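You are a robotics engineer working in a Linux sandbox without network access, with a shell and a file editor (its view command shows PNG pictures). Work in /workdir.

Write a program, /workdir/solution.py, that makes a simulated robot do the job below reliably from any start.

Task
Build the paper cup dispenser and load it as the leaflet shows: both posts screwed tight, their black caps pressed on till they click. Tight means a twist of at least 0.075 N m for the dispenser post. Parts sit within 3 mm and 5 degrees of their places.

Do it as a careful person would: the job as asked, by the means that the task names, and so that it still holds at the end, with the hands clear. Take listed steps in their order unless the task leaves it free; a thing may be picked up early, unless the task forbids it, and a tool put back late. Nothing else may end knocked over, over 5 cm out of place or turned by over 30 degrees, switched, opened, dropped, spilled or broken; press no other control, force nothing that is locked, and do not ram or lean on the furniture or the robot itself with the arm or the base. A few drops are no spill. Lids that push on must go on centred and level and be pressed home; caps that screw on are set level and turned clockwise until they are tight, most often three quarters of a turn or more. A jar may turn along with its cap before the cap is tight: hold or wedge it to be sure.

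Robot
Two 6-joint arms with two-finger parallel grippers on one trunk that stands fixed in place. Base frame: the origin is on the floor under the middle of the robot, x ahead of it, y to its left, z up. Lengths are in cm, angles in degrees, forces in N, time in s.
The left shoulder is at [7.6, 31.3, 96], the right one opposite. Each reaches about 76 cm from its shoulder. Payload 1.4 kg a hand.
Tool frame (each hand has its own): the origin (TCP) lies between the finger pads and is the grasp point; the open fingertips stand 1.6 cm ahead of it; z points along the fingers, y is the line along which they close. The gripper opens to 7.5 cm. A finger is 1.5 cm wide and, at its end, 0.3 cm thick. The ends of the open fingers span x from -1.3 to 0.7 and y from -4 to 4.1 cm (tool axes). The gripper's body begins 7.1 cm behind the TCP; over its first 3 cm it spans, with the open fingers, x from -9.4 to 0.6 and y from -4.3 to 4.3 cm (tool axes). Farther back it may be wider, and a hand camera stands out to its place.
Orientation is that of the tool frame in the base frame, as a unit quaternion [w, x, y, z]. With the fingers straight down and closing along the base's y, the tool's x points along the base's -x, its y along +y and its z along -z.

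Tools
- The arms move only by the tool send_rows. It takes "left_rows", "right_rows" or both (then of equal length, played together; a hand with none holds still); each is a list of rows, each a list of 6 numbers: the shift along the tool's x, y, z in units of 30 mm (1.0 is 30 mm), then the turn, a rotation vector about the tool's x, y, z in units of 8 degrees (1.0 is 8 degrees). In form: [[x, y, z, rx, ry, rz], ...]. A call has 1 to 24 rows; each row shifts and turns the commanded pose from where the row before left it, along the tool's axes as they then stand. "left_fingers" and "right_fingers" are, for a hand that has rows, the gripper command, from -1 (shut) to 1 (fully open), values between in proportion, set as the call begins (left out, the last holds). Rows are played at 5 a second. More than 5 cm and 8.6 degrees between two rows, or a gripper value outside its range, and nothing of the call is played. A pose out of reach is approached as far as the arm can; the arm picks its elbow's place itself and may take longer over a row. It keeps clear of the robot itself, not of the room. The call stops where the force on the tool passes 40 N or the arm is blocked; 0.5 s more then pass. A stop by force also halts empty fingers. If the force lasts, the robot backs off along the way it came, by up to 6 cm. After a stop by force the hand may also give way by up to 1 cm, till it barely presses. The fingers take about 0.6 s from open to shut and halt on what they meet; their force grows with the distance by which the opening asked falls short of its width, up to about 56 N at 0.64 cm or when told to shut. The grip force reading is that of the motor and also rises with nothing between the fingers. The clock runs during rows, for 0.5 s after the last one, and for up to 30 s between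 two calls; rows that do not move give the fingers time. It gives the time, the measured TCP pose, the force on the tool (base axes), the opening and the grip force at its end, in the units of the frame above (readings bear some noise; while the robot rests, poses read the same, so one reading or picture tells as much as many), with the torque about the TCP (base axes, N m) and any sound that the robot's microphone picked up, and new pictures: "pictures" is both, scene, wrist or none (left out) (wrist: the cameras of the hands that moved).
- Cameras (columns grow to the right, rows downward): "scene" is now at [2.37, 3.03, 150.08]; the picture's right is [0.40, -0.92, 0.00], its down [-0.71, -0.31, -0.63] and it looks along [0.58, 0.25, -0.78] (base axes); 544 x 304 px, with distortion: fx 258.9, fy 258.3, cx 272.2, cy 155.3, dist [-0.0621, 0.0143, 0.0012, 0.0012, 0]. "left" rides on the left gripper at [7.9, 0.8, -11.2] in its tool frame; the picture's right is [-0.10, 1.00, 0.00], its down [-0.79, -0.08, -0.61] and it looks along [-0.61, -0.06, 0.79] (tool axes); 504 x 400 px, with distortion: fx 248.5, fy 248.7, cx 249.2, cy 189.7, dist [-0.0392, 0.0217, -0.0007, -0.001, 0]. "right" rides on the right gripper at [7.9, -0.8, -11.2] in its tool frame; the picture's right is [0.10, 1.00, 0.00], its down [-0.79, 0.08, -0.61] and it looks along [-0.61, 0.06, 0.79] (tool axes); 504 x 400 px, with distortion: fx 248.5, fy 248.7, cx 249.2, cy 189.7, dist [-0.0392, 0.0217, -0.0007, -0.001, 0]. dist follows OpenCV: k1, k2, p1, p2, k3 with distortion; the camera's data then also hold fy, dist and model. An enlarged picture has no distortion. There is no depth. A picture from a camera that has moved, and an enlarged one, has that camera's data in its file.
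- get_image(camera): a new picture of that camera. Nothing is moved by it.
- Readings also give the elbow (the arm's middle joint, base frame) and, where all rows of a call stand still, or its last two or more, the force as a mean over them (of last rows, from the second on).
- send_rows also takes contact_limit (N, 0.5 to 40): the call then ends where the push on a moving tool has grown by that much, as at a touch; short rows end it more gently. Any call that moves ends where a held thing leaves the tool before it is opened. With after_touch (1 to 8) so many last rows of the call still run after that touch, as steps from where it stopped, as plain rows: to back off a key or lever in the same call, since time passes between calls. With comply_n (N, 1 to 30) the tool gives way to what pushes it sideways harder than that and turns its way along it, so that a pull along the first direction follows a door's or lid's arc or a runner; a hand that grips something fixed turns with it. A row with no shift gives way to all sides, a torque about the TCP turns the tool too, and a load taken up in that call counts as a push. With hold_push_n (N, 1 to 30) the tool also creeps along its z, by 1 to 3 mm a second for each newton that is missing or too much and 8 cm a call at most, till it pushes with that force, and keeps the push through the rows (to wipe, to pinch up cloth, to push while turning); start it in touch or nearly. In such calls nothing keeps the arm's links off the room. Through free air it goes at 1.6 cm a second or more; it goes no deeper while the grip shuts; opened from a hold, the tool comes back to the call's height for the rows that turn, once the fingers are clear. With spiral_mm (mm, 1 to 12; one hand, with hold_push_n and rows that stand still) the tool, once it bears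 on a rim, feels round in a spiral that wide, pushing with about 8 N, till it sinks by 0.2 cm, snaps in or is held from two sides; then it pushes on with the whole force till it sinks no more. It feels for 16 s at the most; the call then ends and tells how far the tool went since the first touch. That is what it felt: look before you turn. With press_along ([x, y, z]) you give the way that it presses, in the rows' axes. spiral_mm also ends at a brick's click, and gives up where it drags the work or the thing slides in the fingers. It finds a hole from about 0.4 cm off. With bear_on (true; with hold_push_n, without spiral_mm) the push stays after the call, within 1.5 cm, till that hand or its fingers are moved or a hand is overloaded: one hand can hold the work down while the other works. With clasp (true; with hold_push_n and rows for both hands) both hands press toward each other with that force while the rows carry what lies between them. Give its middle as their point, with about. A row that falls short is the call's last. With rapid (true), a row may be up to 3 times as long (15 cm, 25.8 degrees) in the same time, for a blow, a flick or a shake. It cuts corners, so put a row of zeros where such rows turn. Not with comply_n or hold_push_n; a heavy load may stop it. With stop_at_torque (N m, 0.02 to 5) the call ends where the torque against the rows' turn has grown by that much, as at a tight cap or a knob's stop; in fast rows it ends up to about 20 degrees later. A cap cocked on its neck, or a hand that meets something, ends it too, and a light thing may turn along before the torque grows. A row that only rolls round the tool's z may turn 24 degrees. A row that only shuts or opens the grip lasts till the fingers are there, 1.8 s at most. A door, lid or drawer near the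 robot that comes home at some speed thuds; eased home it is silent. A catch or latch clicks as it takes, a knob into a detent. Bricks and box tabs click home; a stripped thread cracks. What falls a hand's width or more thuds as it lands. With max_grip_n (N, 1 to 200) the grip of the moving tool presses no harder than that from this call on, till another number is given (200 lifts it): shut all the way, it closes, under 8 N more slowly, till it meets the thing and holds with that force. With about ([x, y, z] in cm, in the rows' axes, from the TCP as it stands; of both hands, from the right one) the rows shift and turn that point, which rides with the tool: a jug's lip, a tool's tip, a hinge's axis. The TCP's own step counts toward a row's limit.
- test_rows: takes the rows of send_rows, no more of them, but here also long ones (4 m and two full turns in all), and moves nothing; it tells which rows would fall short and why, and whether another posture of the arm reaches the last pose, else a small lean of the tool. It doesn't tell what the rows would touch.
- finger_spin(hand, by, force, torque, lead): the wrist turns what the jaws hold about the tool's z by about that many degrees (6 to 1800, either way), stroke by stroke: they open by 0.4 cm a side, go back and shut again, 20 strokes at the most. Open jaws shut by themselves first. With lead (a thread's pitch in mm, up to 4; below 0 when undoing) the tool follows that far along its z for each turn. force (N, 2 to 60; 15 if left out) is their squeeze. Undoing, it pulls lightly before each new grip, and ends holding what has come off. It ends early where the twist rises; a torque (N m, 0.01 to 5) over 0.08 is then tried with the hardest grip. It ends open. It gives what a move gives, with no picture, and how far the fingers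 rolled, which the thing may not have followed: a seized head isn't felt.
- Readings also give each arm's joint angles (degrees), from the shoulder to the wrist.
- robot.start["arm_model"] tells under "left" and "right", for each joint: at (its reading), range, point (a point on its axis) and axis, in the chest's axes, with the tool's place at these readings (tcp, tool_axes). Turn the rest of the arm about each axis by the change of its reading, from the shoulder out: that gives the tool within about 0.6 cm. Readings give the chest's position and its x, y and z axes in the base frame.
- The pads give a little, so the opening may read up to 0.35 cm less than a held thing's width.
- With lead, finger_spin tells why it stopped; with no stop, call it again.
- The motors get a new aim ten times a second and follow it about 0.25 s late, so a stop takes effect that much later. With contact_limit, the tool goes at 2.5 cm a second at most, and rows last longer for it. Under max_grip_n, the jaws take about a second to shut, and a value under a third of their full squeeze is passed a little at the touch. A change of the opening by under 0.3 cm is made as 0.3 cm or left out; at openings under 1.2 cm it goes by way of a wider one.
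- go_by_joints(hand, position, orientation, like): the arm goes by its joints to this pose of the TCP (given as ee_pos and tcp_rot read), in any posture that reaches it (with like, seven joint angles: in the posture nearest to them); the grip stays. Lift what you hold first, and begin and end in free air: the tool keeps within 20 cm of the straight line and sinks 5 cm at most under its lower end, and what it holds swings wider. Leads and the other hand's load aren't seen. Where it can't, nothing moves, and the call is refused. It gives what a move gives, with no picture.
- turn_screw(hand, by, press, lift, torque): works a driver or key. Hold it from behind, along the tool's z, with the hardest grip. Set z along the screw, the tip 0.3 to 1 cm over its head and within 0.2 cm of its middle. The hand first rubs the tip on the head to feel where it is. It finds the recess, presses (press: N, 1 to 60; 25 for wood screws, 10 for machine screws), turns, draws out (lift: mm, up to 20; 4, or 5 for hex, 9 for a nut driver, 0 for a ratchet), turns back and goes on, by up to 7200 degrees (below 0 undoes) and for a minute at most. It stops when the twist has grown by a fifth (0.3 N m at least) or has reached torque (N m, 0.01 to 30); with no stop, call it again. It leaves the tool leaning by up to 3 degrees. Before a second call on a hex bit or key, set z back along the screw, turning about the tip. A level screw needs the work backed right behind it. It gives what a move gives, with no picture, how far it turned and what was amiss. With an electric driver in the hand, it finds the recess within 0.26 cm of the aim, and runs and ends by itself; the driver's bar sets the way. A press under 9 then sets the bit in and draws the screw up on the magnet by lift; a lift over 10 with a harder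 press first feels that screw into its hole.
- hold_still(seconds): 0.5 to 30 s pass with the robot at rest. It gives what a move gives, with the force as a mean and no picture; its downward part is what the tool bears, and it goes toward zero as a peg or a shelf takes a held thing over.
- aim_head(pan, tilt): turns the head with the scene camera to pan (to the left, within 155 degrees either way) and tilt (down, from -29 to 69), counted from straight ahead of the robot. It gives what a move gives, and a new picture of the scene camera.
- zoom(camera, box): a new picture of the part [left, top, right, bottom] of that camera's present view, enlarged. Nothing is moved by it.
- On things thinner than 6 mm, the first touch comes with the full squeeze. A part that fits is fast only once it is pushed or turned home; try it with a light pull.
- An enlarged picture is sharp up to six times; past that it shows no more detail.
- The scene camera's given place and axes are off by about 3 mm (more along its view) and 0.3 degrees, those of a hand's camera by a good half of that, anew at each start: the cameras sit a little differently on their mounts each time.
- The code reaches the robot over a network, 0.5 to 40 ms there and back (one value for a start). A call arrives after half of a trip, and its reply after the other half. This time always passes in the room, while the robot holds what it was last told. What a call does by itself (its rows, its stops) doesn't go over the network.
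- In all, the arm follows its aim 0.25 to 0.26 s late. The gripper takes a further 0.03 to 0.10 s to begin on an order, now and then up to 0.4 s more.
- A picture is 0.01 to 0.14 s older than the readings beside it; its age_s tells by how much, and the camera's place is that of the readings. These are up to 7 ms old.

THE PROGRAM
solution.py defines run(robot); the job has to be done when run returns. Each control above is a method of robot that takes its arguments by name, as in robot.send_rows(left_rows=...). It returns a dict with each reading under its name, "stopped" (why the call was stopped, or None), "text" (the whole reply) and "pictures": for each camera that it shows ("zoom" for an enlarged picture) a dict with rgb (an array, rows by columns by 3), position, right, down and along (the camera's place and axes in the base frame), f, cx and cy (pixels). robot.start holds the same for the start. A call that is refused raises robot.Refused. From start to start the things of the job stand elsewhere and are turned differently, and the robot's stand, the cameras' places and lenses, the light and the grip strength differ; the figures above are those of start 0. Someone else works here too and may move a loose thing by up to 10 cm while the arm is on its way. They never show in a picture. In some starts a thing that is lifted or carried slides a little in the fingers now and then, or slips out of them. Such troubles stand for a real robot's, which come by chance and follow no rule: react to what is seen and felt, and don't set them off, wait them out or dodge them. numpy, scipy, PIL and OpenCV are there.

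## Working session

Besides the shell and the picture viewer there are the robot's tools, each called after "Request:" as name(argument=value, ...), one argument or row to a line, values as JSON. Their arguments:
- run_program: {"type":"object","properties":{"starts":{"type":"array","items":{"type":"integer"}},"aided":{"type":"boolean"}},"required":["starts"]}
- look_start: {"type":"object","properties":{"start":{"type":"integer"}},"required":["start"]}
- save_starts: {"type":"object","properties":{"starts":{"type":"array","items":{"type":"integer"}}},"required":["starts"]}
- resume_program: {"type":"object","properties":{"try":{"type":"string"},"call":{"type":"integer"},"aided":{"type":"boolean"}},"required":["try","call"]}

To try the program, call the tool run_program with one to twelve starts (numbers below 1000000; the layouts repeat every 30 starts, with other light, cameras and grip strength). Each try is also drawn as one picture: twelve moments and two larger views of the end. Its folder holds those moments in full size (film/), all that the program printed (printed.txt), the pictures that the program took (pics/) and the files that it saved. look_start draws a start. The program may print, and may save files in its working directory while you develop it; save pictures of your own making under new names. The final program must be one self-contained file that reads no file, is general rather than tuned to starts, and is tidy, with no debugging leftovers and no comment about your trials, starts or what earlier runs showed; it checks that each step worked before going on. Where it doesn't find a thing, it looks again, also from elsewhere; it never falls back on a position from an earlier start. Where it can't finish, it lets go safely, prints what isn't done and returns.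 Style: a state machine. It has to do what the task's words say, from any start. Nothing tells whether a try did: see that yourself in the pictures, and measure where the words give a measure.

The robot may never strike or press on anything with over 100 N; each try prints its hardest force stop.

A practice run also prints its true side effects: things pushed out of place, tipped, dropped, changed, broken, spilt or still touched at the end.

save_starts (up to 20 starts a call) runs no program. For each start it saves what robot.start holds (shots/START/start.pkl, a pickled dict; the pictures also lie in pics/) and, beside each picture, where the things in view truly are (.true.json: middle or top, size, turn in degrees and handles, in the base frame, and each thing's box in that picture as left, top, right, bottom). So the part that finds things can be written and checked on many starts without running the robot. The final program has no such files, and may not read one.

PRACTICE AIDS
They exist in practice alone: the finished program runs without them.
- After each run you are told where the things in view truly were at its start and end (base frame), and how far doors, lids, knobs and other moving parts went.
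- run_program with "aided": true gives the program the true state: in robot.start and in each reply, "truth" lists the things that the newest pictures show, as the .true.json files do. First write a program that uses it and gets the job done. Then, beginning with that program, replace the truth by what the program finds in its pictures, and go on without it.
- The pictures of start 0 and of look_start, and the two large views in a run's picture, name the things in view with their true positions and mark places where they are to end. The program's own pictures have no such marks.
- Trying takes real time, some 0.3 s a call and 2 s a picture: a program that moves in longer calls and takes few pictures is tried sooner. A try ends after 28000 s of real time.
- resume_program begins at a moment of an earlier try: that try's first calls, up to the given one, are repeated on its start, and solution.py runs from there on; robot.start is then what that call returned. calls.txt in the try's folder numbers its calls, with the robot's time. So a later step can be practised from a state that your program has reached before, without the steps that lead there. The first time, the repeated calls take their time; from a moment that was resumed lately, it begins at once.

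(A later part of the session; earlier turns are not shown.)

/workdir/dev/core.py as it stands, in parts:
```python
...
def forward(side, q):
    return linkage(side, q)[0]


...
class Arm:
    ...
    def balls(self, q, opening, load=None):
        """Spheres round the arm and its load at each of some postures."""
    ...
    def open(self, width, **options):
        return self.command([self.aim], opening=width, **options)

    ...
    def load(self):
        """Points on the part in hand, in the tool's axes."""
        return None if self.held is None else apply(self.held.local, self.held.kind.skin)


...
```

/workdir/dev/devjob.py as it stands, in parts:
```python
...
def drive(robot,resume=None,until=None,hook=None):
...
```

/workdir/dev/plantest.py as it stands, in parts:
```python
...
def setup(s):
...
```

```bash
cd /workdir; cat dev/devjob.py dev/lab.py dev/plantest.py dev/sum.py dev/t.sh dev/t11.py dev/t12.py dev/view.py dev/tr.py
```

```text
import sys; sys.path.insert(0,'/workdir/dev')
from lab import *
import lab,traceback
JOB=[None]; OUT=[None]
def now(): j=JOB[0]; return j.base+len(j.link.robot.log)
def say(*a,loud=False):
    j=JOB[0]; line=' '.join(map(str,('[%d %.0fs]'%(now(),j.link.robot.last.get('time_s',0)),*a)))
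    OUT[0].write(line+'\n'); OUT[0].flush()
    if loud: print(line[:200],flush=True)
def truth(part):
    R=JOB[0].link.robot
    if not R.truth: return ''
    ts=[t for t in R.truth if [v for a,v in KEY.items() if a in t['name']][-1:]==[part.kind]]
    if not ts: return 'unseen'
    mid=part.middle if part.kind is not FOOT else part.position
    t=min(ts,key=lambda t:norm(t['centre']-mid)); return 'true-est %s tilt %s z0 %.1f'%(t['centre']-mid,t['tilt'],t['foot_top_z'][0]-TABLE)
def where(j):
    p=j.part
    if p is None or p.parent is None: return []
    return ['off',j.offset(),'lean %.1f yaw %.1f'%(lean(p.pose),0 if p.kind.round else wrap(azimuth((inverse(j.foot.pose)@p.pose)[:3,0]),180))]
def shoot(pictures,things,tag=''):
    j=JOB[0]
    for k,p in enumerate(pictures): cv2.imwrite('shot%04d_%d_%s%s.jpg'%(now(),k,j.state,tag),draw(p,things)[...,::-1],[1,90])
    j.link.robot.log[-1]['fit']=[(p.camera.pose.copy(),[(t.name,t.pose.copy()) for t in things],{s:(a.pose.copy(),a.opening) for s,a in j.arms.items()}) for p in pictures]
def wrap_(cls,name):
    def deco(g):
        f=getattr(cls,name); setattr(cls,name,lambda *a,**k:g(f,*a,**k))
    return deco
def install():
    @wrap_(Bench,'correct')
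    def _(f,b,pictures,expected=()):
        j=JOB[0]; p=j.part if j.part and j.part.located else b.foot; before=p.pose.copy(); foot=b.foot.pose.copy()
        try: fit=f(b,pictures,expected)
        except Setback: shoot(pictures,b.things,'_bad'); raise
        say('  look',[q.camera.name[0]+'%.0f'%(q.f/255) for q in pictures],'all %.2f'%fit.match()[0],p.name,'%.2f/%d'%fit.match(p),'moved',p.position-before[:3,3],'%.1f'%gap(before,p.pose)[1],*where(j),truth(p),*(['FOOT',b.foot.position-foot[:3,3]] if gap(foot,b.foot.pose)[0]>0.05 else []))
        shoot(pictures,b.things); return fit
    @wrap_(Bench,'best_of')
    def _(f,b,pictures,part,starts,spread):
        r=f(b,pictures,part,starts,spread); say('  best_of',part.name,'%.2f'%r,'from first %.2f %.1f'%gap(starts[0],part.pose),truth(part))
        if r<SEEN: shoot(pictures,b.besides(part)+[part],'_low')
        return r
    @wrap_(Search,'find')
    def _(f,s,kind):
        r=f(s,kind); say('  find',kind.name,'%.2f'%r.score,*([r.part.middle,'lean %.0f'%lean(r.part.pose),truth(r.part)] if r.part else [])); return r
    @wrap_(Bench,'check')
    def _(f,b):
        ts=b.things; r=f(b); say('  check',*['%s %.2f%s'%(t.name,t.score,'' if t.located else ' LOST') for t in ts if t.parent is None and t.kind is not LEAFLET],loud=any(not t.located for t in ts)); return r
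    for n in('settle','feed','wiggle','press'):
        @wrap_(Arm,n)
        def _(f,arm,*a,n=n,**k):
            r=f(arm,*a,**k); say('  ',n,r if not isinstance(r,dict) else a[1],*where(JOB[0]),'miss %s'%arm.miss(a[0],a[1] if len(a)>1 else (0,0,0)) if n in('settle','feed') else '','lag',arm.aim-arm.q-arm.bias); return r
    @wrap_(Arm,'command')
    def _(f,arm,*a,**k):
        r=f(arm,*a,**k); x=[l for l in extra(r) if 'stops so far' not in l]
        if x: say('   !',x,loud='torque' not in str(x) and 'snap' not in str(x))
        return r
class P(pickle.Pickler):
    def reducer_override(s,o):
        if isinstance(o,Kind): return getkind,(o.name,)
        if isinstance(o,Step): return getstep,(STEPS.index(o),)
        if isinstance(o,Rim): return getrim,[(k.name,i) for k in KINDS if k.fitting for i,r in enumerate(k.fitting.rims) if r is o][0]
        if isinstance(o,(Lathe,Slab)) and id(o) in SOLIDS: return getsolid,SOLIDS[id(o)]
        return NotImplemented
SOLIDS={id(s):(k.name,i) for k in KINDS for i,s in enumerate(k.shape)}
def getkind(n): return [k for k in KINDS if k.name==n][0]
def getsolid(n,i): return getkind(n).shape[i]
def getstep(i): return STEPS[i]
def getrim(n,i): return getkind(n).fitting.rims[i]
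def drive(robot,resume=None,until=None,hook=None):
    R=Rec(robot); OUT[0]=open('trace.txt','w')
    if resume:
        job=pickle.load(open(sorted(glob.glob('/workdir/runs/%s*/ck_%04d_*.pkl'%resume))[0],'rb')); job.link.robot=R; job.base=resume[1]; state=getattr(job,job.state)
        for t in job.bench.parts: t.shape=t.kind.shape
    else: job=Job(R); job.base=0; state=job.start
    JOB[0]=job; install()
    try:
        if hook: state=hook(job) or state
        while state:
            job.state=state.__name__; n=now(); job.link.robot=None
            if job.state not in('choose','look_ahead') and not glob.glob('ck_%04d_*'%n): P(open('ck_%04d_%s.pkl'%(n,job.state),'wb')).dump(job)
            job.link.robot=R
            if until and until(job): break
            g=job.plan and job.plan.grasp
            say(job.state.upper(),*([job.part.name,job.arm.side,'w %.1f'%g.width,'at',g.tool[:3,3],'tilt %.0f cost %.1f'%(angle_between(g.tool[:3,2],-UP)*np.sign(g.tool[0,2]),job.plan.cost),'' if job.direct else 'RELAY'] if job.state in('pick','carry') else ['opening',job.arm.opening] if job.state=='lift' else ['turned %.0f'%job.turned] if job.state=='release' else []))
            try: state=state()
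            except (Setback,robot.Refused) as e: say('SETBACK in',job.state,job.step.kind.name,e); print('[%d] %s:'%(now(),job.state),end=' '); state=job.after(e)
        say('END fitted',len(job.fitted),loud=True)
    except Exception: traceback.print_exc(file=sys.stdout)
    finally: R.save()
import sys,glob; sys.path.insert(0,'/workdir/dev')
from view import *
import base as B
from rec import *
import os,importlib
_src='\n\n'.join(open(f).read() for f in sorted(glob.glob('/workdir/src/*.py')))
if not os.path.exists('/workdir/dev/core.py') or open('/workdir/dev/core.py').read()!=_src: open('/workdir/dev/core.py','w').write(_src)
from core import *
np.set_printoptions(precision=2,suppress=True,linewidth=170)
KEY={'foot':FOOT,'blue':BLUE_PLATE,'white':WHITE_PLATE,'collar':COLLAR,'tube':TUBE,'cup stack':CUPS,'lid':LID,'dispenser post':POST,'cap':CAP,'board':BOARD}
def bodies(truth):
    out=[]
    for t in truth:
        k=[v for a,v in KEY.items() if a in t['name']]
        if not k: continue
        k=k[-1]; Rm=turn_z(t['yaw'])@turn_x(t['tilt'])
        out.append(Part(k,pose([*t['centre'][:2],t['foot_top_z'][0]],Rm) if t['tilt']<3 else pose(t['centre'],Rm)@pose((0,0,-k.height/2))))
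    return out
def draw(pic,parts,others=(),sc=1,gam=0.7):
    im=cv2.resize((255*(pic.rgb/255.)**gam).astype(np.uint8),None,fx=sc,fy=sc,interpolation=cv2.INTER_CUBIC)
    for b in parts:
        o=Outline(pic,b,list(parts)+list(others),pitch=5)
        for u in (o.pixels+0.5)*sc-0.5: cv2.circle(im,(int(round(u[0])),int(round(u[1]))),0 if sc<2 else 1,(255,40,40),-1)
    return im
def world(link,truth,spread=0.06):
    bs=bodies(truth); W={}
    for b in sorted(bs,key=lambda b:-b.position[1]):
        n=b.name+('L' if b.name+'L' not in W else 'R') if b.name in('post','cap','board') else b.name.split()[0]
        W[n]=b; link.belief.reset(b,(spread,spread,0.02,0.05,0.05,0.5 if b.name in('foot','blue plate','white plate','board') else 0))
    return W
def corners(b,z=None):
    lo=np.min([s.low for s in b.shape],0); hi=np.max([s.high for s in b.shape],0)
    if z: lo[2],hi[2]=z
    return apply(b.pose,list(itertools.product(*zip(lo,hi))))
SHOTS=[]
def see(link,views,parts,others=(),keep=None):
    pics=[link.picture(n,p) for n,p in views]
    F=link.belief.fit(pics,parts,others); m=[F.match(p) for p in parts]; link.belief.accept(F)
    if keep is not None:
        for p in pics: SHOTS.append(draw(p,parts,others)); cv2.imwrite('shot%02d_%s.png'%(len(SHOTS),keep),SHOTS[-1][...,::-1])
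    return ' '.join('%s %.2f/%d'%(p.name,*x) for p,x in zip(parts,m) if x[1])
def truth_of(R,key,near=None):
    R.get_image(camera='scene'); ts=[t for t in R.truth if key in t['name']]
    return [(t['centre'],t['yaw'],t['tilt'],t['foot_top_z']) for t in ts]

def checkpoint(R,name,link,*objs):
    robot,link.robot=link.robot,None
    pickle.dump((link,objs),open('ck_%s.pkl'%name,'wb')); link.robot=robot; print('checkpoint',name,'call',len(R.log))
def restore(R,run,name):
    link,objs=pickle.load(open(glob.glob('/workdir/runs/%03d_*/ck_%s.pkl'%(run,name))[0],'rb')); link.robot=R
    return (link,*objs)
def run(robot):
    R=Rec(robot)
    try: go(R)
    finally: R.save()
def trace(run,side,first,last=10**6):
    L=load(run); Q=lambda r:(vec(*r[side+'_joint angles'])[[0,1,3,4,5,6]]-(0,0,0,0,90,0))*JOINT_SIGN[side]; C=forward(side,Q(L['start']))
    for i,e in enumerate(L['log']):
        rows=e['args'].get(side+'_rows',[])
        for r in rows: C=C@twist(np.array(r)*(3,3,3,8,8,8))
        if first<=i<=last:
            if rows: print(i,len(rows),joints_for(side,C),Q(e['reply']),e['reply'][side+'_ee_pos'],e['reply'][side+'_wrist_force'],*extra(e['reply']))
            elif e['name']!='zoom': print(i,e['name'])
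import sys; sys.path.insert(0,'/workdir/dev')
from lab import *
LAY=pickle.load(open('/workdir/dev/layouts.pkl','rb'))
class Fake:
    def aim_head(s,**k): return s.start
def setup(s):
    f=Fake(); f.start=pickle.load(open(f'/workdir/shots/{s}/start.pkl','rb')); job=Job(f); B=bodies(LAY[s]); bench=job.bench
    if sum(b.kind is POST for b in B)<2: p=[b for b in B if b.kind is POST][0]; B.append(Part(POST,shifted(p.pose,(0,-64,0))))
    if sum(b.kind is BOARD for b in B)<2: p=[b for b in B if b.kind is BOARD][0]; B.append(Part(BOARD,shifted(p.pose,(0,-50,0))))
    for b in B:
        p=[p for p in bench.of(b.kind) if not p.located][0]; T=b.pose
        if b.kind is FOOT and T[1,0]<0: T=T@pose(rotation=turn_z(180))
        if lean(T)>3 and b.kind.round:
            Rm=T[:3,:3]
            if (Rm[0,2]>0)==(b.kind is CAP) or 5<lean(T)<80 and Rm[0,2]<0: T=pose(b.middle,turn_z(180)@Rm)@pose((0,0,-b.kind.height/2))
        bench.place(p,T,None,np.zeros((6,6)))
    bench.front=min(b.corners()[:,0].min() for b in B if b.kind is BOARD)-12
    for a in job.arms.values():
        T=mirrored(a,*LOOKOUTS[0]); balls=a.balls(joints_for(a.side,T[None]),7.5)[0]; a.body.shape=[Balls(balls[balls[:,3]>1])]
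    bench.examine=lambda p:None
    return job
if __name__=='__main__':
  for s in (map(int,sys.argv[1:]) if sys.argv[1:] else range(30)):
    job=setup(s); out=[]; t0=time.time()
    for st in STEPS:
        try:
            while 1:
                nxt=job.look_ahead(); nxt==job.choose and job.choose(); t=job.plan; th=angle_between(t.grasp.tool[:3,2],-UP)*np.sign(t.grasp.tool[0,2])
                out.append('%s:%s%.1f/%d%s'%(job.part.name[:3],t.arm.side[0],t.cost,th,'' if job.direct else '>>(%d,%d,%d)'%(*t.place[:2,3],lean(t.place))))
                if job.direct: break
                job.part.put(raised(t.place,-0.05))
        except Setback as e: out.append('**'+str(e)); job.part=[p for p in job.bench.of(st.kind) if p not in job.fitted][0]
        job.mount(st.kind.fitting.seat); job.fitted.append(job.part)
    print(s,job.foot.position[:2].round(),' '.join(out),'%.0fs'%(time.time()-t0),flush=True)
import sys,re,glob
for d in sorted(glob.glob('/workdir/runs/%s*'%sys.argv[1])):
    print('==',d.split('/')[-1]); out=[]; state=''; cur=''; L=open(d+'/trace.txt').read().split('\n')
    for i,l in enumerate(L):
        m=re.match(r'\[(\d+) (\d+)s\]\s+(.*)',l)
        if not m: continue
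        n,t,x=int(m[1]),m[2],re.sub(r'\s+',' ',m[3]); w=x.split()
        if w[0].isupper() and w[0] not in('SETBACK','END'):
            state=w[0]
            if state=='PICK':
                if cur: print(cur)
                cur='%d %s %s %s'%(n,x[5:x.index(' w ')],re.search(r'tilt (\S+)',x)[1],re.search(r'cost (.*)',x)[1])+':'
            elif state in('ALIGN','SET_DOWN'): cur+=' '+state[0]
            elif state=='RELEASE' and 'post' in cur: cur+=' turned '+w[-1]
            elif state=='INSPECT':
                ls=[k for k in L[i+1:i+4] if 'best_of' in k]
                if ls: cur+=' | seen '+' '.join(re.search(r'(\d\.\d\d) from first (\S+ \S+)',ls[0]).groups())+' true tilt'+ls[0].split('tilt')[-1][-12:]
        elif w[0]=='wiggle': cur+=' w'+w[1]
        elif w[0]=='press': cur+=' p'+w[1]
        elif w[0]=='SETBACK': cur+=' \n    **%d %s**'%(n,x[8:130])
        elif w[0]=='!' and 'torque grew' not in x: cur+=' !%d '%n+('snap' if 'snap' in x else re.sub(r'.*\(row \d+: ','',x[2:])[:50])
        elif w[0]=='check' and 'LOST' in x: cur+=' LOST%d:'%n+','.join(re.findall(r'(\w+ \S+) LOST',x))
        elif w[0]=='best_of' and state!='INSPECT' and float(re.search(r'(\d\.\d\d) from',x)[1])<0.33: cur+=' low%d:%s'%(n,re.search(r'of (.* \d\.\d\d) from',x)[1])
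        elif w[0]=='best_of' and state in('LIFT','CARRY','INSERT') and (lambda a,b:float(a)>0.5 or float(b)>5)(*re.search(r'first (\S+) (\S+)',x).groups()): cur+=' slid%d:%s/%s'%(n,*re.search(r'first (\S+) (\S+)',x).groups())
        elif w[0]=='find' and (float(re.search(r'(\d\.\d\d)',x)[1])<0.27 or 'true-est' in x and max(abs(float(v)) for v in re.findall(r'-?\d+\.\d*',x.split('true-est')[1].split(']')[0])[:2])>1.2): cur+=' F%d:%s'%(n,x[5:110])
        elif w[0]=='END': cur+=' END %s %ss %d calls'%(w[-1],t,n)
    print(cur)
#!/bin/bash
# usage: t.sh run first last
awk -v a=$2 -v b=$3 '{n=substr($1,2)+0; if(n>=a&&n<=b)print}' /workdir/runs/$1*/trace.txt | sed -e 's/  */ /g; s/\[ /[/g; s/ \]/]/g; s/true-est/T/; s/ yaw 0.0//; s/hand out of reach, approached as far as the arm can/OOR/' | cut -c1-${4:-190}
from devjob import *
def ck(run,n): return pickle.load(open(sorted(glob.glob('/workdir/runs/%s*/ck_%04d_*.pkl'%(run,n)))[0],'rb'))
if __name__=='__main__':
  for n in(612,646):
    j=ck('023_start111',n); P=j.planner; arm=j.arm; part=j.part; print('in hand',untwist(inverse(part.local)@inverse(j.plan.grasp.tool)),'width',j.plan.grasp.width)
    tg,drop=j.goal(); places=tg@np.array(part.kind.turns); tools=places@inverse(part.local); q=joints_for(arm.side,tools)
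    ok=joint_room(q)>4
    for k in np.flatnonzero(ok):
        r=[]
        for t in j.bench.things:
            if t is not part:
                b=arm.balls(q[k:k+1],2.9)[0]; d=t.distance(b[:,:3])-b[:,3]
                if d.min()<0.5: r.append('%s %.2f'%(t.name,d.min()))
        print(k*10,q[k].round(),P.room(arm,q[k:k+1],1.7,skip=[part]),P.room(arm,q[k:k+1],2.9,skip=[part]),r)
  for n in(327,394):
    j=ck('023_start111',n); P=j.planner; arm=j.arm; j.redirect(); goal=j.over(j.fitting.rims[0].height+HOVER); ends=joints_for(arm.side,np.array([arm.pose,goal]))
    print(ends,P.room(arm,ends,arm.opening,arm.load),arm.pose[:3,3],goal[:3,3]); nodes=via_postures(arm.side,ends); print(P.room(arm,nodes,arm.opening,arm.load).round(1))
    t0=time.time(); print(P.route(arm,goal,arm.opening,arm.load) is not None,time.time()-t0)
from plantest import *
import re
D=pickle.load(open('runs/024_start91/probe.pkl','rb'))
print(collections.Counter(re.sub(r'[\d.]+','#',t)[:170] for q,t in D).most_common(8))
q=np.array([d[0] for d in D]); bad=np.array(['body' in d[1] for d in D]); job=setup(1); arm=job.arms['right']
tool,pts,ax=linkage('right',q); B=arm.balls(q,7.5)
r=lambda p:norm((p-ARM_BASE['right'])[...,:2],axis=-1)
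feat=dict(elbow=q[:,2],sw=q[:,0],sh=q[:,1],wp=q[:,3],wrist_r=r(pts[:,3]),wrist_z=pts[:,3,2],wrist_x=pts[:,3,0],cross_r=r(pts[:,4]),minr=(r(B[...,:3])-B[...,3])[:,:-5].min(1),minx=(B[...,0]-B[...,3])[:,:-5].min(1))
def P(a,b): return plot([(feat[a][~bad],feat[b][~bad]),(feat[a][bad],feat[b][bad])],title=a+' vs '+b,size=(420,330))
mont([P('elbow','sh'),P('elbow','wp'),P('wrist_r','wrist_z'),P('sw','wrist_x'),P('sw','minr'),P('sw','minx')])
import sys,pickle,glob,cv2,numpy as np
def load(run): return pickle.load(open(glob.glob(f'/workdir/runs/{int(run):03d}_*/log.pkl')[0],'rb'))
def pics(L,pred=lambda t:True):
    return [(i,e['tag'],p) for i,e in enumerate(L['log']) for c,p in e['reply'].get('pictures',{}).items() if pred(e['tag'])]
def mont(ims,out='/workdir/m.png',cols=3,sc=1,labels=None):
    ims=[cv2.resize(i,None,fx=sc,fy=sc,interpolation=cv2.INTER_CUBIC if sc>1 else cv2.INTER_AREA) for i in ims]
    H=max(i.shape[0] for i in ims);W=max(i.shape[1] for i in ims); M=np.zeros((H*((len(ims)+cols-1)//cols),W*cols,3),np.uint8)
    for k,i in enumerate(ims):
        M[H*(k//cols):H*(k//cols)+i.shape[0],W*(k%cols):W*(k%cols)+i.shape[1]]=i
        if labels: cv2.putText(M,str(labels[k]),(W*(k%cols)+3,H*(k//cols)+14),0,0.5,(255,255,0),1)
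    cv2.imwrite(out,M[...,::-1])
def plot(series,size=(400,280),title='',lines=False,equal=False):
    W,H=size; im=np.full((H,W,3),255,np.uint8); cols=[(200,0,0),(0,0,220),(0,150,0),(200,120,0),(150,0,150),(0,150,150),(0,0,0)]
    A=np.vstack([np.c_[x,y] for x,y in series]); lo,hi=A.min(0),A.max(0); sp=np.maximum(hi-lo,1e-6)
    if equal: s=max(sp[0]/W,sp[1]/H); mid=(lo+hi)/2; sp=np.array([W,H])*s; lo=mid-sp/2; hi=mid+sp/2
    lo=lo-0.06*sp; sp=sp*1.12; P=lambda x,y:(int((x-lo[0])/sp[0]*W),int(H-(y-lo[1])/sp[1]*H))
    for ax in (0,1):
        st=10**np.floor(np.log10(sp[ax]/3)); st*=5 if sp[ax]/st>18 else 2 if sp[ax]/st>8 else 1
        for v in np.arange(np.ceil(lo[ax]/st),(lo[ax]+sp[ax])/st)*st:
            a,b=(P(v,lo[1]),P(v,lo[1]+sp[1])) if ax==0 else (P(lo[0],v),P(lo[0]+sp[0],v))
            cv2.line(im,a,b,(120,)*3 if abs(v)<1e-9 else (225,)*3); cv2.putText(im,'%g'%round(v,4),(a[0]+2,a[1]-3),0,0.35,(60,60,60))
    for k,(x,y) in enumerate(series):
        p=[P(a,b) for a,b in zip(x,y)]
        for i,u in enumerate(p):
            cv2.circle(im,u,2,cols[k%7],-1)
            if lines and i: cv2.line(im,p[i-1],u,cols[k%7])
    cv2.putText(im,title,(40,14),0,0.45,(0,0,0)); cv2.rectangle(im,(0,0),(W-1,H-1),(0,0,0)); return im
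def shots(run,cols=3,sc=1,pat='*'):
    fs=sorted(glob.glob('/workdir/runs/%03d_*/shot%s.[pj][np]g'%(run,pat))); mont([cv2.imread(f)[...,::-1] for f in fs],cols=cols,sc=sc,labels=[f.split('/')[-1][4:-4] for f in fs])
def show(run,calls,cols=3,sc=1):
    fs=[f for c in calls for f in sorted(glob.glob('/workdir/runs/%s*/shot%04d_*.jpg'%(run,c)))]; mont([cv2.imread(f)[...,::-1] for f in fs],cols=cols,sc=sc,labels=[f.split('/')[-1][4:-4] for f in fs])
if __name__=='__main__': show(sys.argv[1],[int(a) for a in sys.argv[2:]])
import sys; sys.path.insert(0,'/workdir/dev')
from lab import *
L=pickle.load(open(glob.glob('/workdir/runs/%s*/log.pkl'%sys.argv[1])[0],'rb')); first,last=int(sys.argv[2]),int(sys.argv[3])
Q=lambda r,side:(vec(*r[side+'_joint angles'])[[0,1,3,4,5,6]]-(0,0,0,0,90,0))*JOINT_SIGN[side]
for i,e in enumerate(L['log'],1):
    if first<=i<=last:
        a=e['args']; r=e['reply']
        for side in('left','right'):
            if side+'_rows' in a: print(i,'%.1f'%r['time_s'],side[0],len(a[side+'_rows']),'q',Q(r,side).round(1),'p',vec(*r[side+'_ee_pos']),'F',vec(*r[side+'_wrist_force']).round(0),'T',vec(*r[side+'_torque']),'w',r[side+'_gripper_width'],{k[-7:]:v for k,v in a.items() if 'rows' not in k},*[x[:90] for x in extra(r) if 'so far' not in x])
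```

```bash
cd /workdir; cat dev/rec.py; python dev/sum.py 023; grep -h "reach" runs/023*/trace.txt | cut -c1-260 | head -30
```

```text
import pickle,time
class Rec:
    def __init__(s,robot): s.robot=robot; s.start=robot.start; s.Refused=robot.Refused; s.log=[]; s.tag=''; s.truth=robot.start.get('truth'); s.last=robot.start; s.t0=time.time()
    def __getattr__(s,name):
        def f(**k):
            r=getattr(s.robot,name)(**k)
            if 'time_s' in r: s.last=r
            if r.get('truth'): s.truth=r['truth']
            s.log.append(dict(name=name,tag=s.tag,args=k,reply={**r,'pictures':{n:{a:b for a,b in p.items() if a!='rgb'} for n,p in r.get('pictures',{}).items()}}))
            return r
        return f
    def save(s,**k): pickle.dump(dict(start=s.start,log=s.log,**k),open('log.pkl','wb')); print('calls',len(s.log),'real',round(time.time()-s.t0))
def extra(r):
    known=('left_ee','right_ee','left_tcp','right_tcp','left_wrist','right_wrist','left_torque','right_torque','left_grip','right_grip','left_grasp','right_grasp','left_joint','right_joint','left_elbow','right_elbow','chest','head pan','time_s','left joints allow','right joints allow','left_mean','right_mean')
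    return [l for l in r['text'].split('\n') if not l.startswith(known)]
== 023_start107
46 post left 28 0.1 : A turned 1672 | seen 0.56 0.07 0.2 true tilt 0 z0 1.2
130 post right 28 0.1 : A turned 2036 | seen 0.50 0.10 0.3 true tilt 0 z0 1.2
220 blue plate left 7 0.5 : A A | seen 0.74 0.07 1.0 true tilt 0 z0 8.4
300 collar left 7 0.7 : A | seen 0.54 0.14 0.1 true tilt 0 z0 8.4
358 tube left 28 0.1 : A w0.8 | seen 0.35 0.15 0.8 true tilt 0 z0 9.6
431 white plate right 28 1.2 : A w0.8 w1.3 w1.8 A | seen 0.63 0.16 0.1 true tilt 0 z0 17.6
543 cap left 21 0.8 : A !596 snap p10 | seen 0.67 0.15 0.6 true tilt 0 z0 18.4
613 cap right 21 1.3 : A !658 snap p10 | seen 0.62 0.17 0.5 true tilt 0 z0 18.4 LOST672:lid 0.00
692 cups right 35 0.2 : A A | seen 0.33 0.16 0.7 true tilt 0 z0 5.4
785 lid right 21 0.4 : A p15 | seen 0.55 0.09 0.5 true tilt 0 z0 18.9 END 10 1064s 834 calls
== 023_start110
 F20:board 0.58 [ 47.5 -13.9 73.4] lean 0 true-est [-2.3 49.8 0.5] tilt 0 z0 0.0
46 post left 28 0.1 : A turned 1556 | seen 0.66 0.07 0.1 true tilt 0 z0 1.2
137 post right 28 0.1 : A turned 1532 | seen 0.64 0.19 0.3 true tilt 0 z0 1.2
222 blue plate left 28 2.1 : A A !286 the arm would meet the other arm; short by 0.4 cm  w0.8 !287 the arm would meet the other arm; short by 0.4 cm  w1.3 !288 the arm would meet the other arm; short by 0.4 cm  w1.8 A !305 the arm would meet the other arm; short by 0.7 cm  !306 the arm would meet the other arm; short by 0.8 cm  w0.8 !323 the arm would meet the other arm; short by 0.7 cm  w1.3 !324 the arm would meet the other arm; short by 0.4 cm  w1.8 A !339 the arm would meet the other arm; short by 1.0 cm  !340 the arm would meet the other arm; short by 0.9 cm  !341 the arm would meet the other arm; short by 0.9 cm  !342 the arm would meet the other arm; short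 by 0.4 cm  !361 the arm would meet the other arm; short by 0.4 cm  w0.8 !362 the arm would meet the other arm; short by 0.6 cm  w1.3 !363 the arm would meet the other arm; short by 0.3 cm  w1.8 A !400 the arm would meet the other arm; short by 0.3 cm  w0.8 !402 the arm would meet the other arm; short by 0.5 cm  w1.3 !404 the arm would meet the other arm; short by 0.3 cm  w1.8 
    **406 in insert blue plate the blue plate does not go in** !407 the arm would meet the other arm; short by 2.9 cm  !409 the arm would meet the other arm; short by 0.6 cm  A w0.8 !453 the arm would meet the other arm; short by 0.4 cm  w1.3 !454 the arm would meet the other arm; short by 0.5 cm  w1.8 A !460 the arm would meet the other arm; short by 0.6 cm  !461 the arm would meet the other arm; short by 0.7 cm  !462 the arm would meet the other arm; short by 0.7 cm  !463 the arm would meet the other arm; short by 0.6 cm  !464 the arm would meet the other arm; short by 0.6 cm  !465 the arm would meet the other arm; short by 0.7 cm  w0.8 w1.3 w1.8 A !485 the arm would meet the other arm; short by 0.4 cm  !517 the arm would meet the other arm; short by 0.3 cm  !518 the arm would meet the other arm; short by 0.3 cm  !519 the arm would meet the other arm; short by 0.4 cm  !520 the arm would meet the other arm; short by 0.4 cm  !521 the arm would meet the other arm; short by 0.3 cm  !522 the arm would meet the other arm; short by 0.3 cm  !523 the arm would meet the other arm; short by 0.3 cm  !524 the arm would meet the other arm; short by 0.3 cm  !525 the arm would meet the other arm; short by 0.4 cm  !526 the arm would meet the other arm; short by 0.4 cm  !527 the arm would meet the other arm; short by 0.4 cm  !528 the arm would meet the other arm; short by 0.4 cm  !529 the arm would meet the other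 arm; short by 0.5 cm  !530 the arm would meet the other arm; short by 0.5 cm  !531 the arm would meet the other arm; short by 0.4 cm  !532 the arm would meet the other arm; short by 0.4 cm  !533 the arm would meet the other arm; short by 0.5 cm  !534 the arm would meet the other arm; short by 0.5 cm  !535 the arm would meet the other arm; short by 0.5 cm  !536 the arm would meet the other arm; short by 0.5 cm  !537 the arm would meet the other arm; short by 0.5 cm  w0.8 !543 the arm would meet the other arm; short by 0.3 cm  w1.3 w1.8 !592 ['stopped in row 13 (left hand): the force on the  
    **592 in insert blue plate a move was stopped in row 13 (left hand): the force on the tool passed its limit at 40 N (the reading** LOST602:board 0.60,collar 0.05,cap 0.02 A !631 the arm would meet the other arm; short by 0.4 cm  w0.8 w1.3 w1.8 A !660 the arm would meet the other arm; short by 0.3 cm  !661 the arm would meet the other arm; short by 0.4 cm  !662 the arm would meet the other arm; short by 0.5 cm  !663 the arm would meet the other arm; short by 0.5 cm  !664 the arm would meet the other arm; short by 0.5 cm  !667 the arm would meet the other arm; short by 0.5 cm  !668 the arm would meet the other arm; short by 0.4 cm  !669 the arm would meet the other arm; short by 0.4 cm  !670 the arm would meet the other arm; short by 0.5 cm  !671 the arm would meet the other arm; short by 0.5 cm  !672 the arm would meet the other arm; short by 0.4 cm  w0.8 !674 the arm would meet the other arm; short by 0.3 cm  w1.3 !675 the arm would meet the other arm; short by 0.4 cm  w1.8 
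    **677 in insert blue plate the blue plate does not go in** A A | seen 0.78 0.15 0.3 true tilt 0 z0 8.4
776 collar left -14 1.2 : slid786:0.80/0.4 A | seen 0.73 0.15 0.1 true tilt 0 z0 8.4
839 tube left 35 0.3 : A | seen 0.40 0.12 0.5 true tilt 0 z0 9.6
906 white plate right 35 0.8 : A w0.8 w1.3 | seen 0.70 0.16 0.1 true tilt 0 z0 17.6
971 cap left 21 0.9 : A !1026 snap p10 | seen 0.54 0.09 0.2 true tilt 0 z0 18.4
1043 cap left 21 1.1 : A !1105 snap p10 | seen 0.73 0.17 0.5 true tilt 0 z0 18.4
1122 cups right 56 0.4 : A A | seen 0.34 0.23 1.0 true tilt 0 z0 5.4
1220 lid left 28 0.5 : A p15 | seen 0.59 0.19 0.2 true tilt 0 z0 18.9 END 10 1460s 1268 calls
== 023_start111
46 post left 28 0.1 : A turned 1528 | seen 0.64 0.09 0.2 true tilt 0 z0 1.2
136 post right 28 0.1 : A turned 1528 | seen 0.60 0.05 0.2 true tilt 0 z0 1.2
226 blue plate left 14 0.7 : A A | seen 0.73 0.11 0.7 true tilt 0 z0 8.4
313 collar left 7 0.7 : 
    **327 in carry collar no free way for the left arm** A | seen 0.60 0.09 0.1 true tilt 0 z0 8.4
384 tube left 14 0.0 : 
    **394 in carry tube no free way for the left arm** A w0.8 w1.3 | seen 0.35 0.18 0.7 true tilt 0 z0 9.6
456 white plate right 35 1.4 : !458 the arm would meet the robot's body; short by 1.1  A | seen 0.67 0.14 0.2 true tilt 0 z0 17.6
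522 cap left 14 0.8 : A !582 snap p10 | seen 0.68 0.16 0.5 true tilt 0 z0 18.4
599 cap left 21 1.3 : S
632 cap left 21 1.2 : S
666 cap left 21 1.2 : A !709 snap p10 | seen 0.69 0.16 0.9 true tilt 0 z0 18.4
726 cups right 42 0.2 : A A | seen 0.40 0.21 1.4 true tilt 0 z0 5.4
813 lid left 21 0.4 : A p15 | seen 0.62 0.07 0.4 true tilt 0 z0 18.9 END 10 1093s 865 calls
== 023_start91
46 post left 28 0.1 : A turned 1636 | seen 0.61 0.07 0.3 true tilt 0 z0 1.2
135 post right 28 0.1 : A 
    **196 in screw post the post is not in the fingers**
205 post left 28 0.1 : turned 1480 | seen 0.59 0.14 0.2 true tilt 0 z0 1.2
255 blue plate left -28 1.9 : slid270:0.34/5.4 A A | seen 0.76 0.13 0.4 true tilt 0 z0 8.4
358 collar right 49 1.2 : A | seen 0.61 0.10 0.1 true tilt 0 z0 8.4
414 tube left 21 0.1 : slid428:2.35/1.3 
    **430 in carry tube the tube has slid in the fingers** A | seen 0.38 0.14 0.4 true tilt 0 z0 9.6
500 white plate right 35 0.9 : A | seen 0.62 0.15 0.2 true tilt 0 z0 17.6
576 cap left 21 0.8 : A p10 !623 snap p15 | seen 0.68 0.16 0.6 true tilt 0 z0 18.4
640 cap right 28 1.3 : A p10 !694 snap p15 | seen 0.66 0.16 0.8 true tilt 0 z0 18.4
711 cups right 49 0.3 : A A | seen 0.40 0.14 0.5 true tilt 0 z0 5.4
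810 lid left 28 0.5 : A p15 | seen 0.58 0.15 0.4 true tilt 0 z0 18.9 END 10 1042s 865 calls
[286 515s]    ! ['left hand out of reach, approached as far as the arm can: row 22 (row 22: the arm would meet the other arm; short by 0.4 cm and 1.0 degrees)']
[287 519s]    ! ['left hand out of reach, approached as far as the arm can: row 21 (row 21: the arm would meet the other arm; short by 0.4 cm and 2.0 degrees)']
[288 521s]    ! ['left hand out of reach, approached as far as the arm can: row 6 (row 6: the arm would meet the other arm; short by 0.4 cm and 2.0 degrees)']
[305 533s]    ! ['left hand out of reach, approached as far as the arm can: row 1 (row 1: the arm would meet the other arm; short by 0.7 cm and 1.0 degrees)']
[306 534s]    ! ['left hand out of reach, approached as far as the arm can: row 1 (row 1: the arm would meet the other arm; short by 0.8 cm and 1.0 degrees)']
[323 555s]    ! ['left hand out of reach, approached as far as the arm can: row 21 (row 21: the arm would meet the other arm; short by 0.7 cm and 4.0 degrees)']
[324 557s]    ! ['left hand out of reach, approached as far as the arm can: row 7 (row 7: the arm would meet the other arm; short by 0.4 cm and 2.0 degrees)']
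[339 567s]    ! ['left hand out of reach, approached as far as the arm can: row 1 (row 1: the arm would meet the other arm; short by 1.0 cm and 1.0 degrees)']
[340 568s]    ! ['left hand out of reach, approached as far as the arm can: row 1 (row 1: the arm would meet the other arm; short by 0.9 cm and 1.0 degrees)']
[341 569s]    ! ['left hand out of reach, approached as far as the arm can: row 1 (row 1: the arm would meet the other arm; short by 0.9 cm and 1.0 degrees)']
[342 570s]    ! ['left hand out of reach, approached as far as the arm can: row 2 (row 2: the arm would meet the other arm; short by 0.4 cm and 0.0 degrees)']
[361 588s]    ! ['left hand out of reach, approached as far as the arm can: row 22 (row 22: the arm would meet the other arm; short by 0.4 cm and 1.0 degrees)']
[362 593s]    ! ['left hand out of reach, approached as far as the arm can: row 21 (row 21: the arm would meet the other arm; short by 0.6 cm and 3.0 degrees)']
[363 595s]    ! ['left hand out of reach, approached as far as the arm can: row 7 (row 7: the arm would meet the other arm; short by 0.3 cm and 2.0 degrees)']
[400 629s]    ! ['left hand out of reach, approached as far as the arm can: row 21 (row 21: the arm would meet the other arm; short by 0.3 cm and 1.0 degrees)']
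[402 635s]    ! ['left hand out of reach, approached as far as the arm can: row 21 (row 21: the arm would meet the other arm; short by 0.5 cm and 3.0 degrees)']
[404 638s]    ! ['left hand out of reach, approached as far as the arm can: row 7 (row 7: the arm would meet the other arm; short by 0.3 cm and 2.0 degrees)']
[407 639s]    ! ['left hand out of reach, approached as far as the arm can: row 1 (row 1: the arm would meet the other arm; short by 2.9 cm and 6.0 degrees)']
[409 640s]    ! ['left hand out of reach, approached as far as the arm can: row 1 (row 1: the arm would meet the other arm; short by 0.6 cm and 0.0 degrees)']
[453 692s]    ! ['left hand out of reach, approached as far as the arm can: row 16 (row 16: the arm would meet the other arm; short by 0.4 cm and 2.0 degrees)']
[454 695s]    ! ['left hand out of reach, approached as far as the arm can: row 12 (row 12: the arm would meet the other arm; short by 0.5 cm and 1.0 degrees)']
[460 697s]    ! ['left hand out of reach, approached as far as the arm can: row 1 (row 1: the arm would meet the other arm; short by 0.6 cm and 1.0 degrees)']
[461 698s]    ! ['left hand out of reach, approached as far as the arm can: row 1 (row 1: the arm would meet the other arm; short by 0.7 cm and 1.0 degrees)']
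[462 698s]    ! ['left hand out of reach, approached as far as the arm can: row 1 (row 1: the arm would meet the other arm; short by 0.7 cm and 1.0 degrees)']
[463 699s]    ! ['left hand out of reach, approached as far as the arm can: row 1 (row 1: the arm would meet the other arm; short by 0.6 cm and 1.0 degrees)']
[464 700s]    ! ['left hand out of reach, approached as far as the arm can: row 1 (row 1: the arm would meet the other arm; short by 0.6 cm and 1.0 degrees)']
[465 700s]    ! ['left hand out of reach, approached as far as the arm can: row 1 (row 1: the arm would meet the other arm; short by 0.7 cm and 1.0 degrees)']
[485 727s]    ! ['left hand out of reach, approached as far as the arm can: row 1 (row 1: the arm would meet the other arm; short by 0.4 cm and 1.0 degrees)']
[517 755s]    ! ['left hand out of reach, approached as far as the arm can: row 1 (row 1: the arm would meet the other arm; short by 0.3 cm and 1.0 degrees)']
[518 755s]    ! ['left hand out of reach, approached as far as the arm can: row 1 (row 1: the arm would meet the other arm; short by 0.3 cm and 1.0 degrees)']
```

```bash
cd /workdir; cat > dev/exp.py <<'E'
from devjob import *
def go(robot): drive(robot,until=lambda j:j.setbacks>3)
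E
cat > dev/t13.py <<'E'
from plantest import *
import re
D=pickle.load(open('runs/024_start91/probe.pkl','rb'))
print(collections.Counter(re.sub(r'[\d.]+','#',t)[:170] for q,t in D).most_common(8))
q=np.array([d[0] for d in D]); bad=np.array(['body' in d[1] for d in D]); job=setup(1); arm=job.arms['right']
B=arm.balls(q,7.5); print(bad.mean(),B.shape)
from scipy.optimize import differential_evolution as de
B=B[:,::-1][:,np.r_[0:9,9:B.shape[1]:5]]
def dist(p):
    x,y,top,r,h=p[:5]
    d=np.maximum(np.stack([B[...,0]-x,np.abs(B[...,1])-y,B[...,2]-top],-1),0); d1=norm(d,axis=-1)-B[...,3]
    d=np.maximum(np.stack([norm(B[...,:2]-ARM_BASE['right'][:2],axis=-1)-r,B[...,2]-h],-1),0); d2=norm(d,axis=-1)-B[...,3]
    return np.minimum(np.minimum(d1.min(1),d2[:,3:].min(1)),(p[5]-q[:,2])/3)
def loss(p):
    d=dist(p); return (3*bad/(1+np.exp(-d/0.5))+(~bad)/(1+np.exp(np.clip(d/0.5,-50,50)))).sum()
r=de(loss,[(5,25),(5,30),(90,150),(0,20),(80,120),(130,170)],seed=0,maxiter=60,popsize=8,polish=False); print(r.x,r.fun)
d=dist(r.x); print('missed',(bad&(d>0)).sum(),'of',bad.sum(),'false',(~bad&(d<0)).sum(),'of',(~bad).sum())
for k in np.flatnonzero(bad&(d>0)): print(q[k].round(),d[k].round(1),forward('right',q[k])[:3,3],re.findall(r'short by.{20}',D[k][1]))
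E
OMP_NUM_THREADS=1 python dev/t13.py 2>&1 | tail -40
```

```text
[('every row is in reach', 636), ("right hand would fall short: row # (row #: the arm would meet the robot's body; short by # cm and # degrees; no clear posture reaches the last pose from here; it does wit", 36), ("right hand would fall short: row # (row #: the arm would meet the robot's body; short by # cm and # degrees; another posture of the arm reaches the last pose)", 24), ("right hand would fall short: row # (row #: the arm would meet the robot's body; short by # cm and # degrees; no clear posture reaches the last pose from here)", 3), ('right hand would fall short: row # (row #: joint # at its end (# is at the shoulder); short by # cm and # degrees; another posture of the arm reaches the last pose)', 1)]
0.09 (700, 473, 4)
[ 14.04  17.96  93.09   7.94  96.57 169.13] 68.94386286334135
missed 12 of 63 false 23 of 637
[  68.   71.   53.   80.  -46. -111.] 2.1 [30.71  6.37 75.46] ['short by 20.8 cm and 25.0 de']
[ 27.   5. 147.  27. -39. -74.] 1.9 [ 27.49 -27.09  80.61] ['short by 2.5 cm and 8.0 degr']
[ -9. -29. 149.  36.   3. -37.] 0.7 [ 26.15 -29.56  88.66] ['short by 4.9 cm and 19.0 deg']
[ 57.  26. 127.  13. -23. -17.] 0.8 [27.7  -6.25 77.06] ['short by 5.3 cm and 2.0 degr']
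[ 53.   7. 140.  16. -46. -82.] 0.5 [ 31.09 -11.66  83.88] ['short by 3.2 cm and 6.0 degr']
[ 58.  26. 136. -22.  23.  17.] 2.0 [22.11  5.64 78.1 ] ['short by 9.5 cm and 9.0 degr']
[ 26.  -8. 149.  38. -59. -76.] 0.5 [ 27.27 -32.82  87.27] ['short by 6.4 cm and 31.0 deg']
[-45.   3. 146.  28.  21.  94.] 2.2 [ 23.3  -44.49  79.85] ['short by 0.6 cm and 1.0 degr']
[  58.   50.   92.   57.  -47. -105.] 5.3 [33.02 -4.54 76.3 ] ['short by 15.8 cm and 25.0 de']
[ 58. -33. 138.  44. -33. -62.] 4.1 [ 23.16 -13.51  96.36] ['short by 13.3 cm and 18.0 de']
[ 61.  29. 113.  27.  12.  38.] 1.7 [22.71  2.07 78.97] ['short by 1.6 cm and 2.0 degr']
[  32.  -21.  137.   74.  -60. -106.] 2.5 [ 25.19 -32.52  95.88] ['short by 6.5 cm and 48.0 deg']
```

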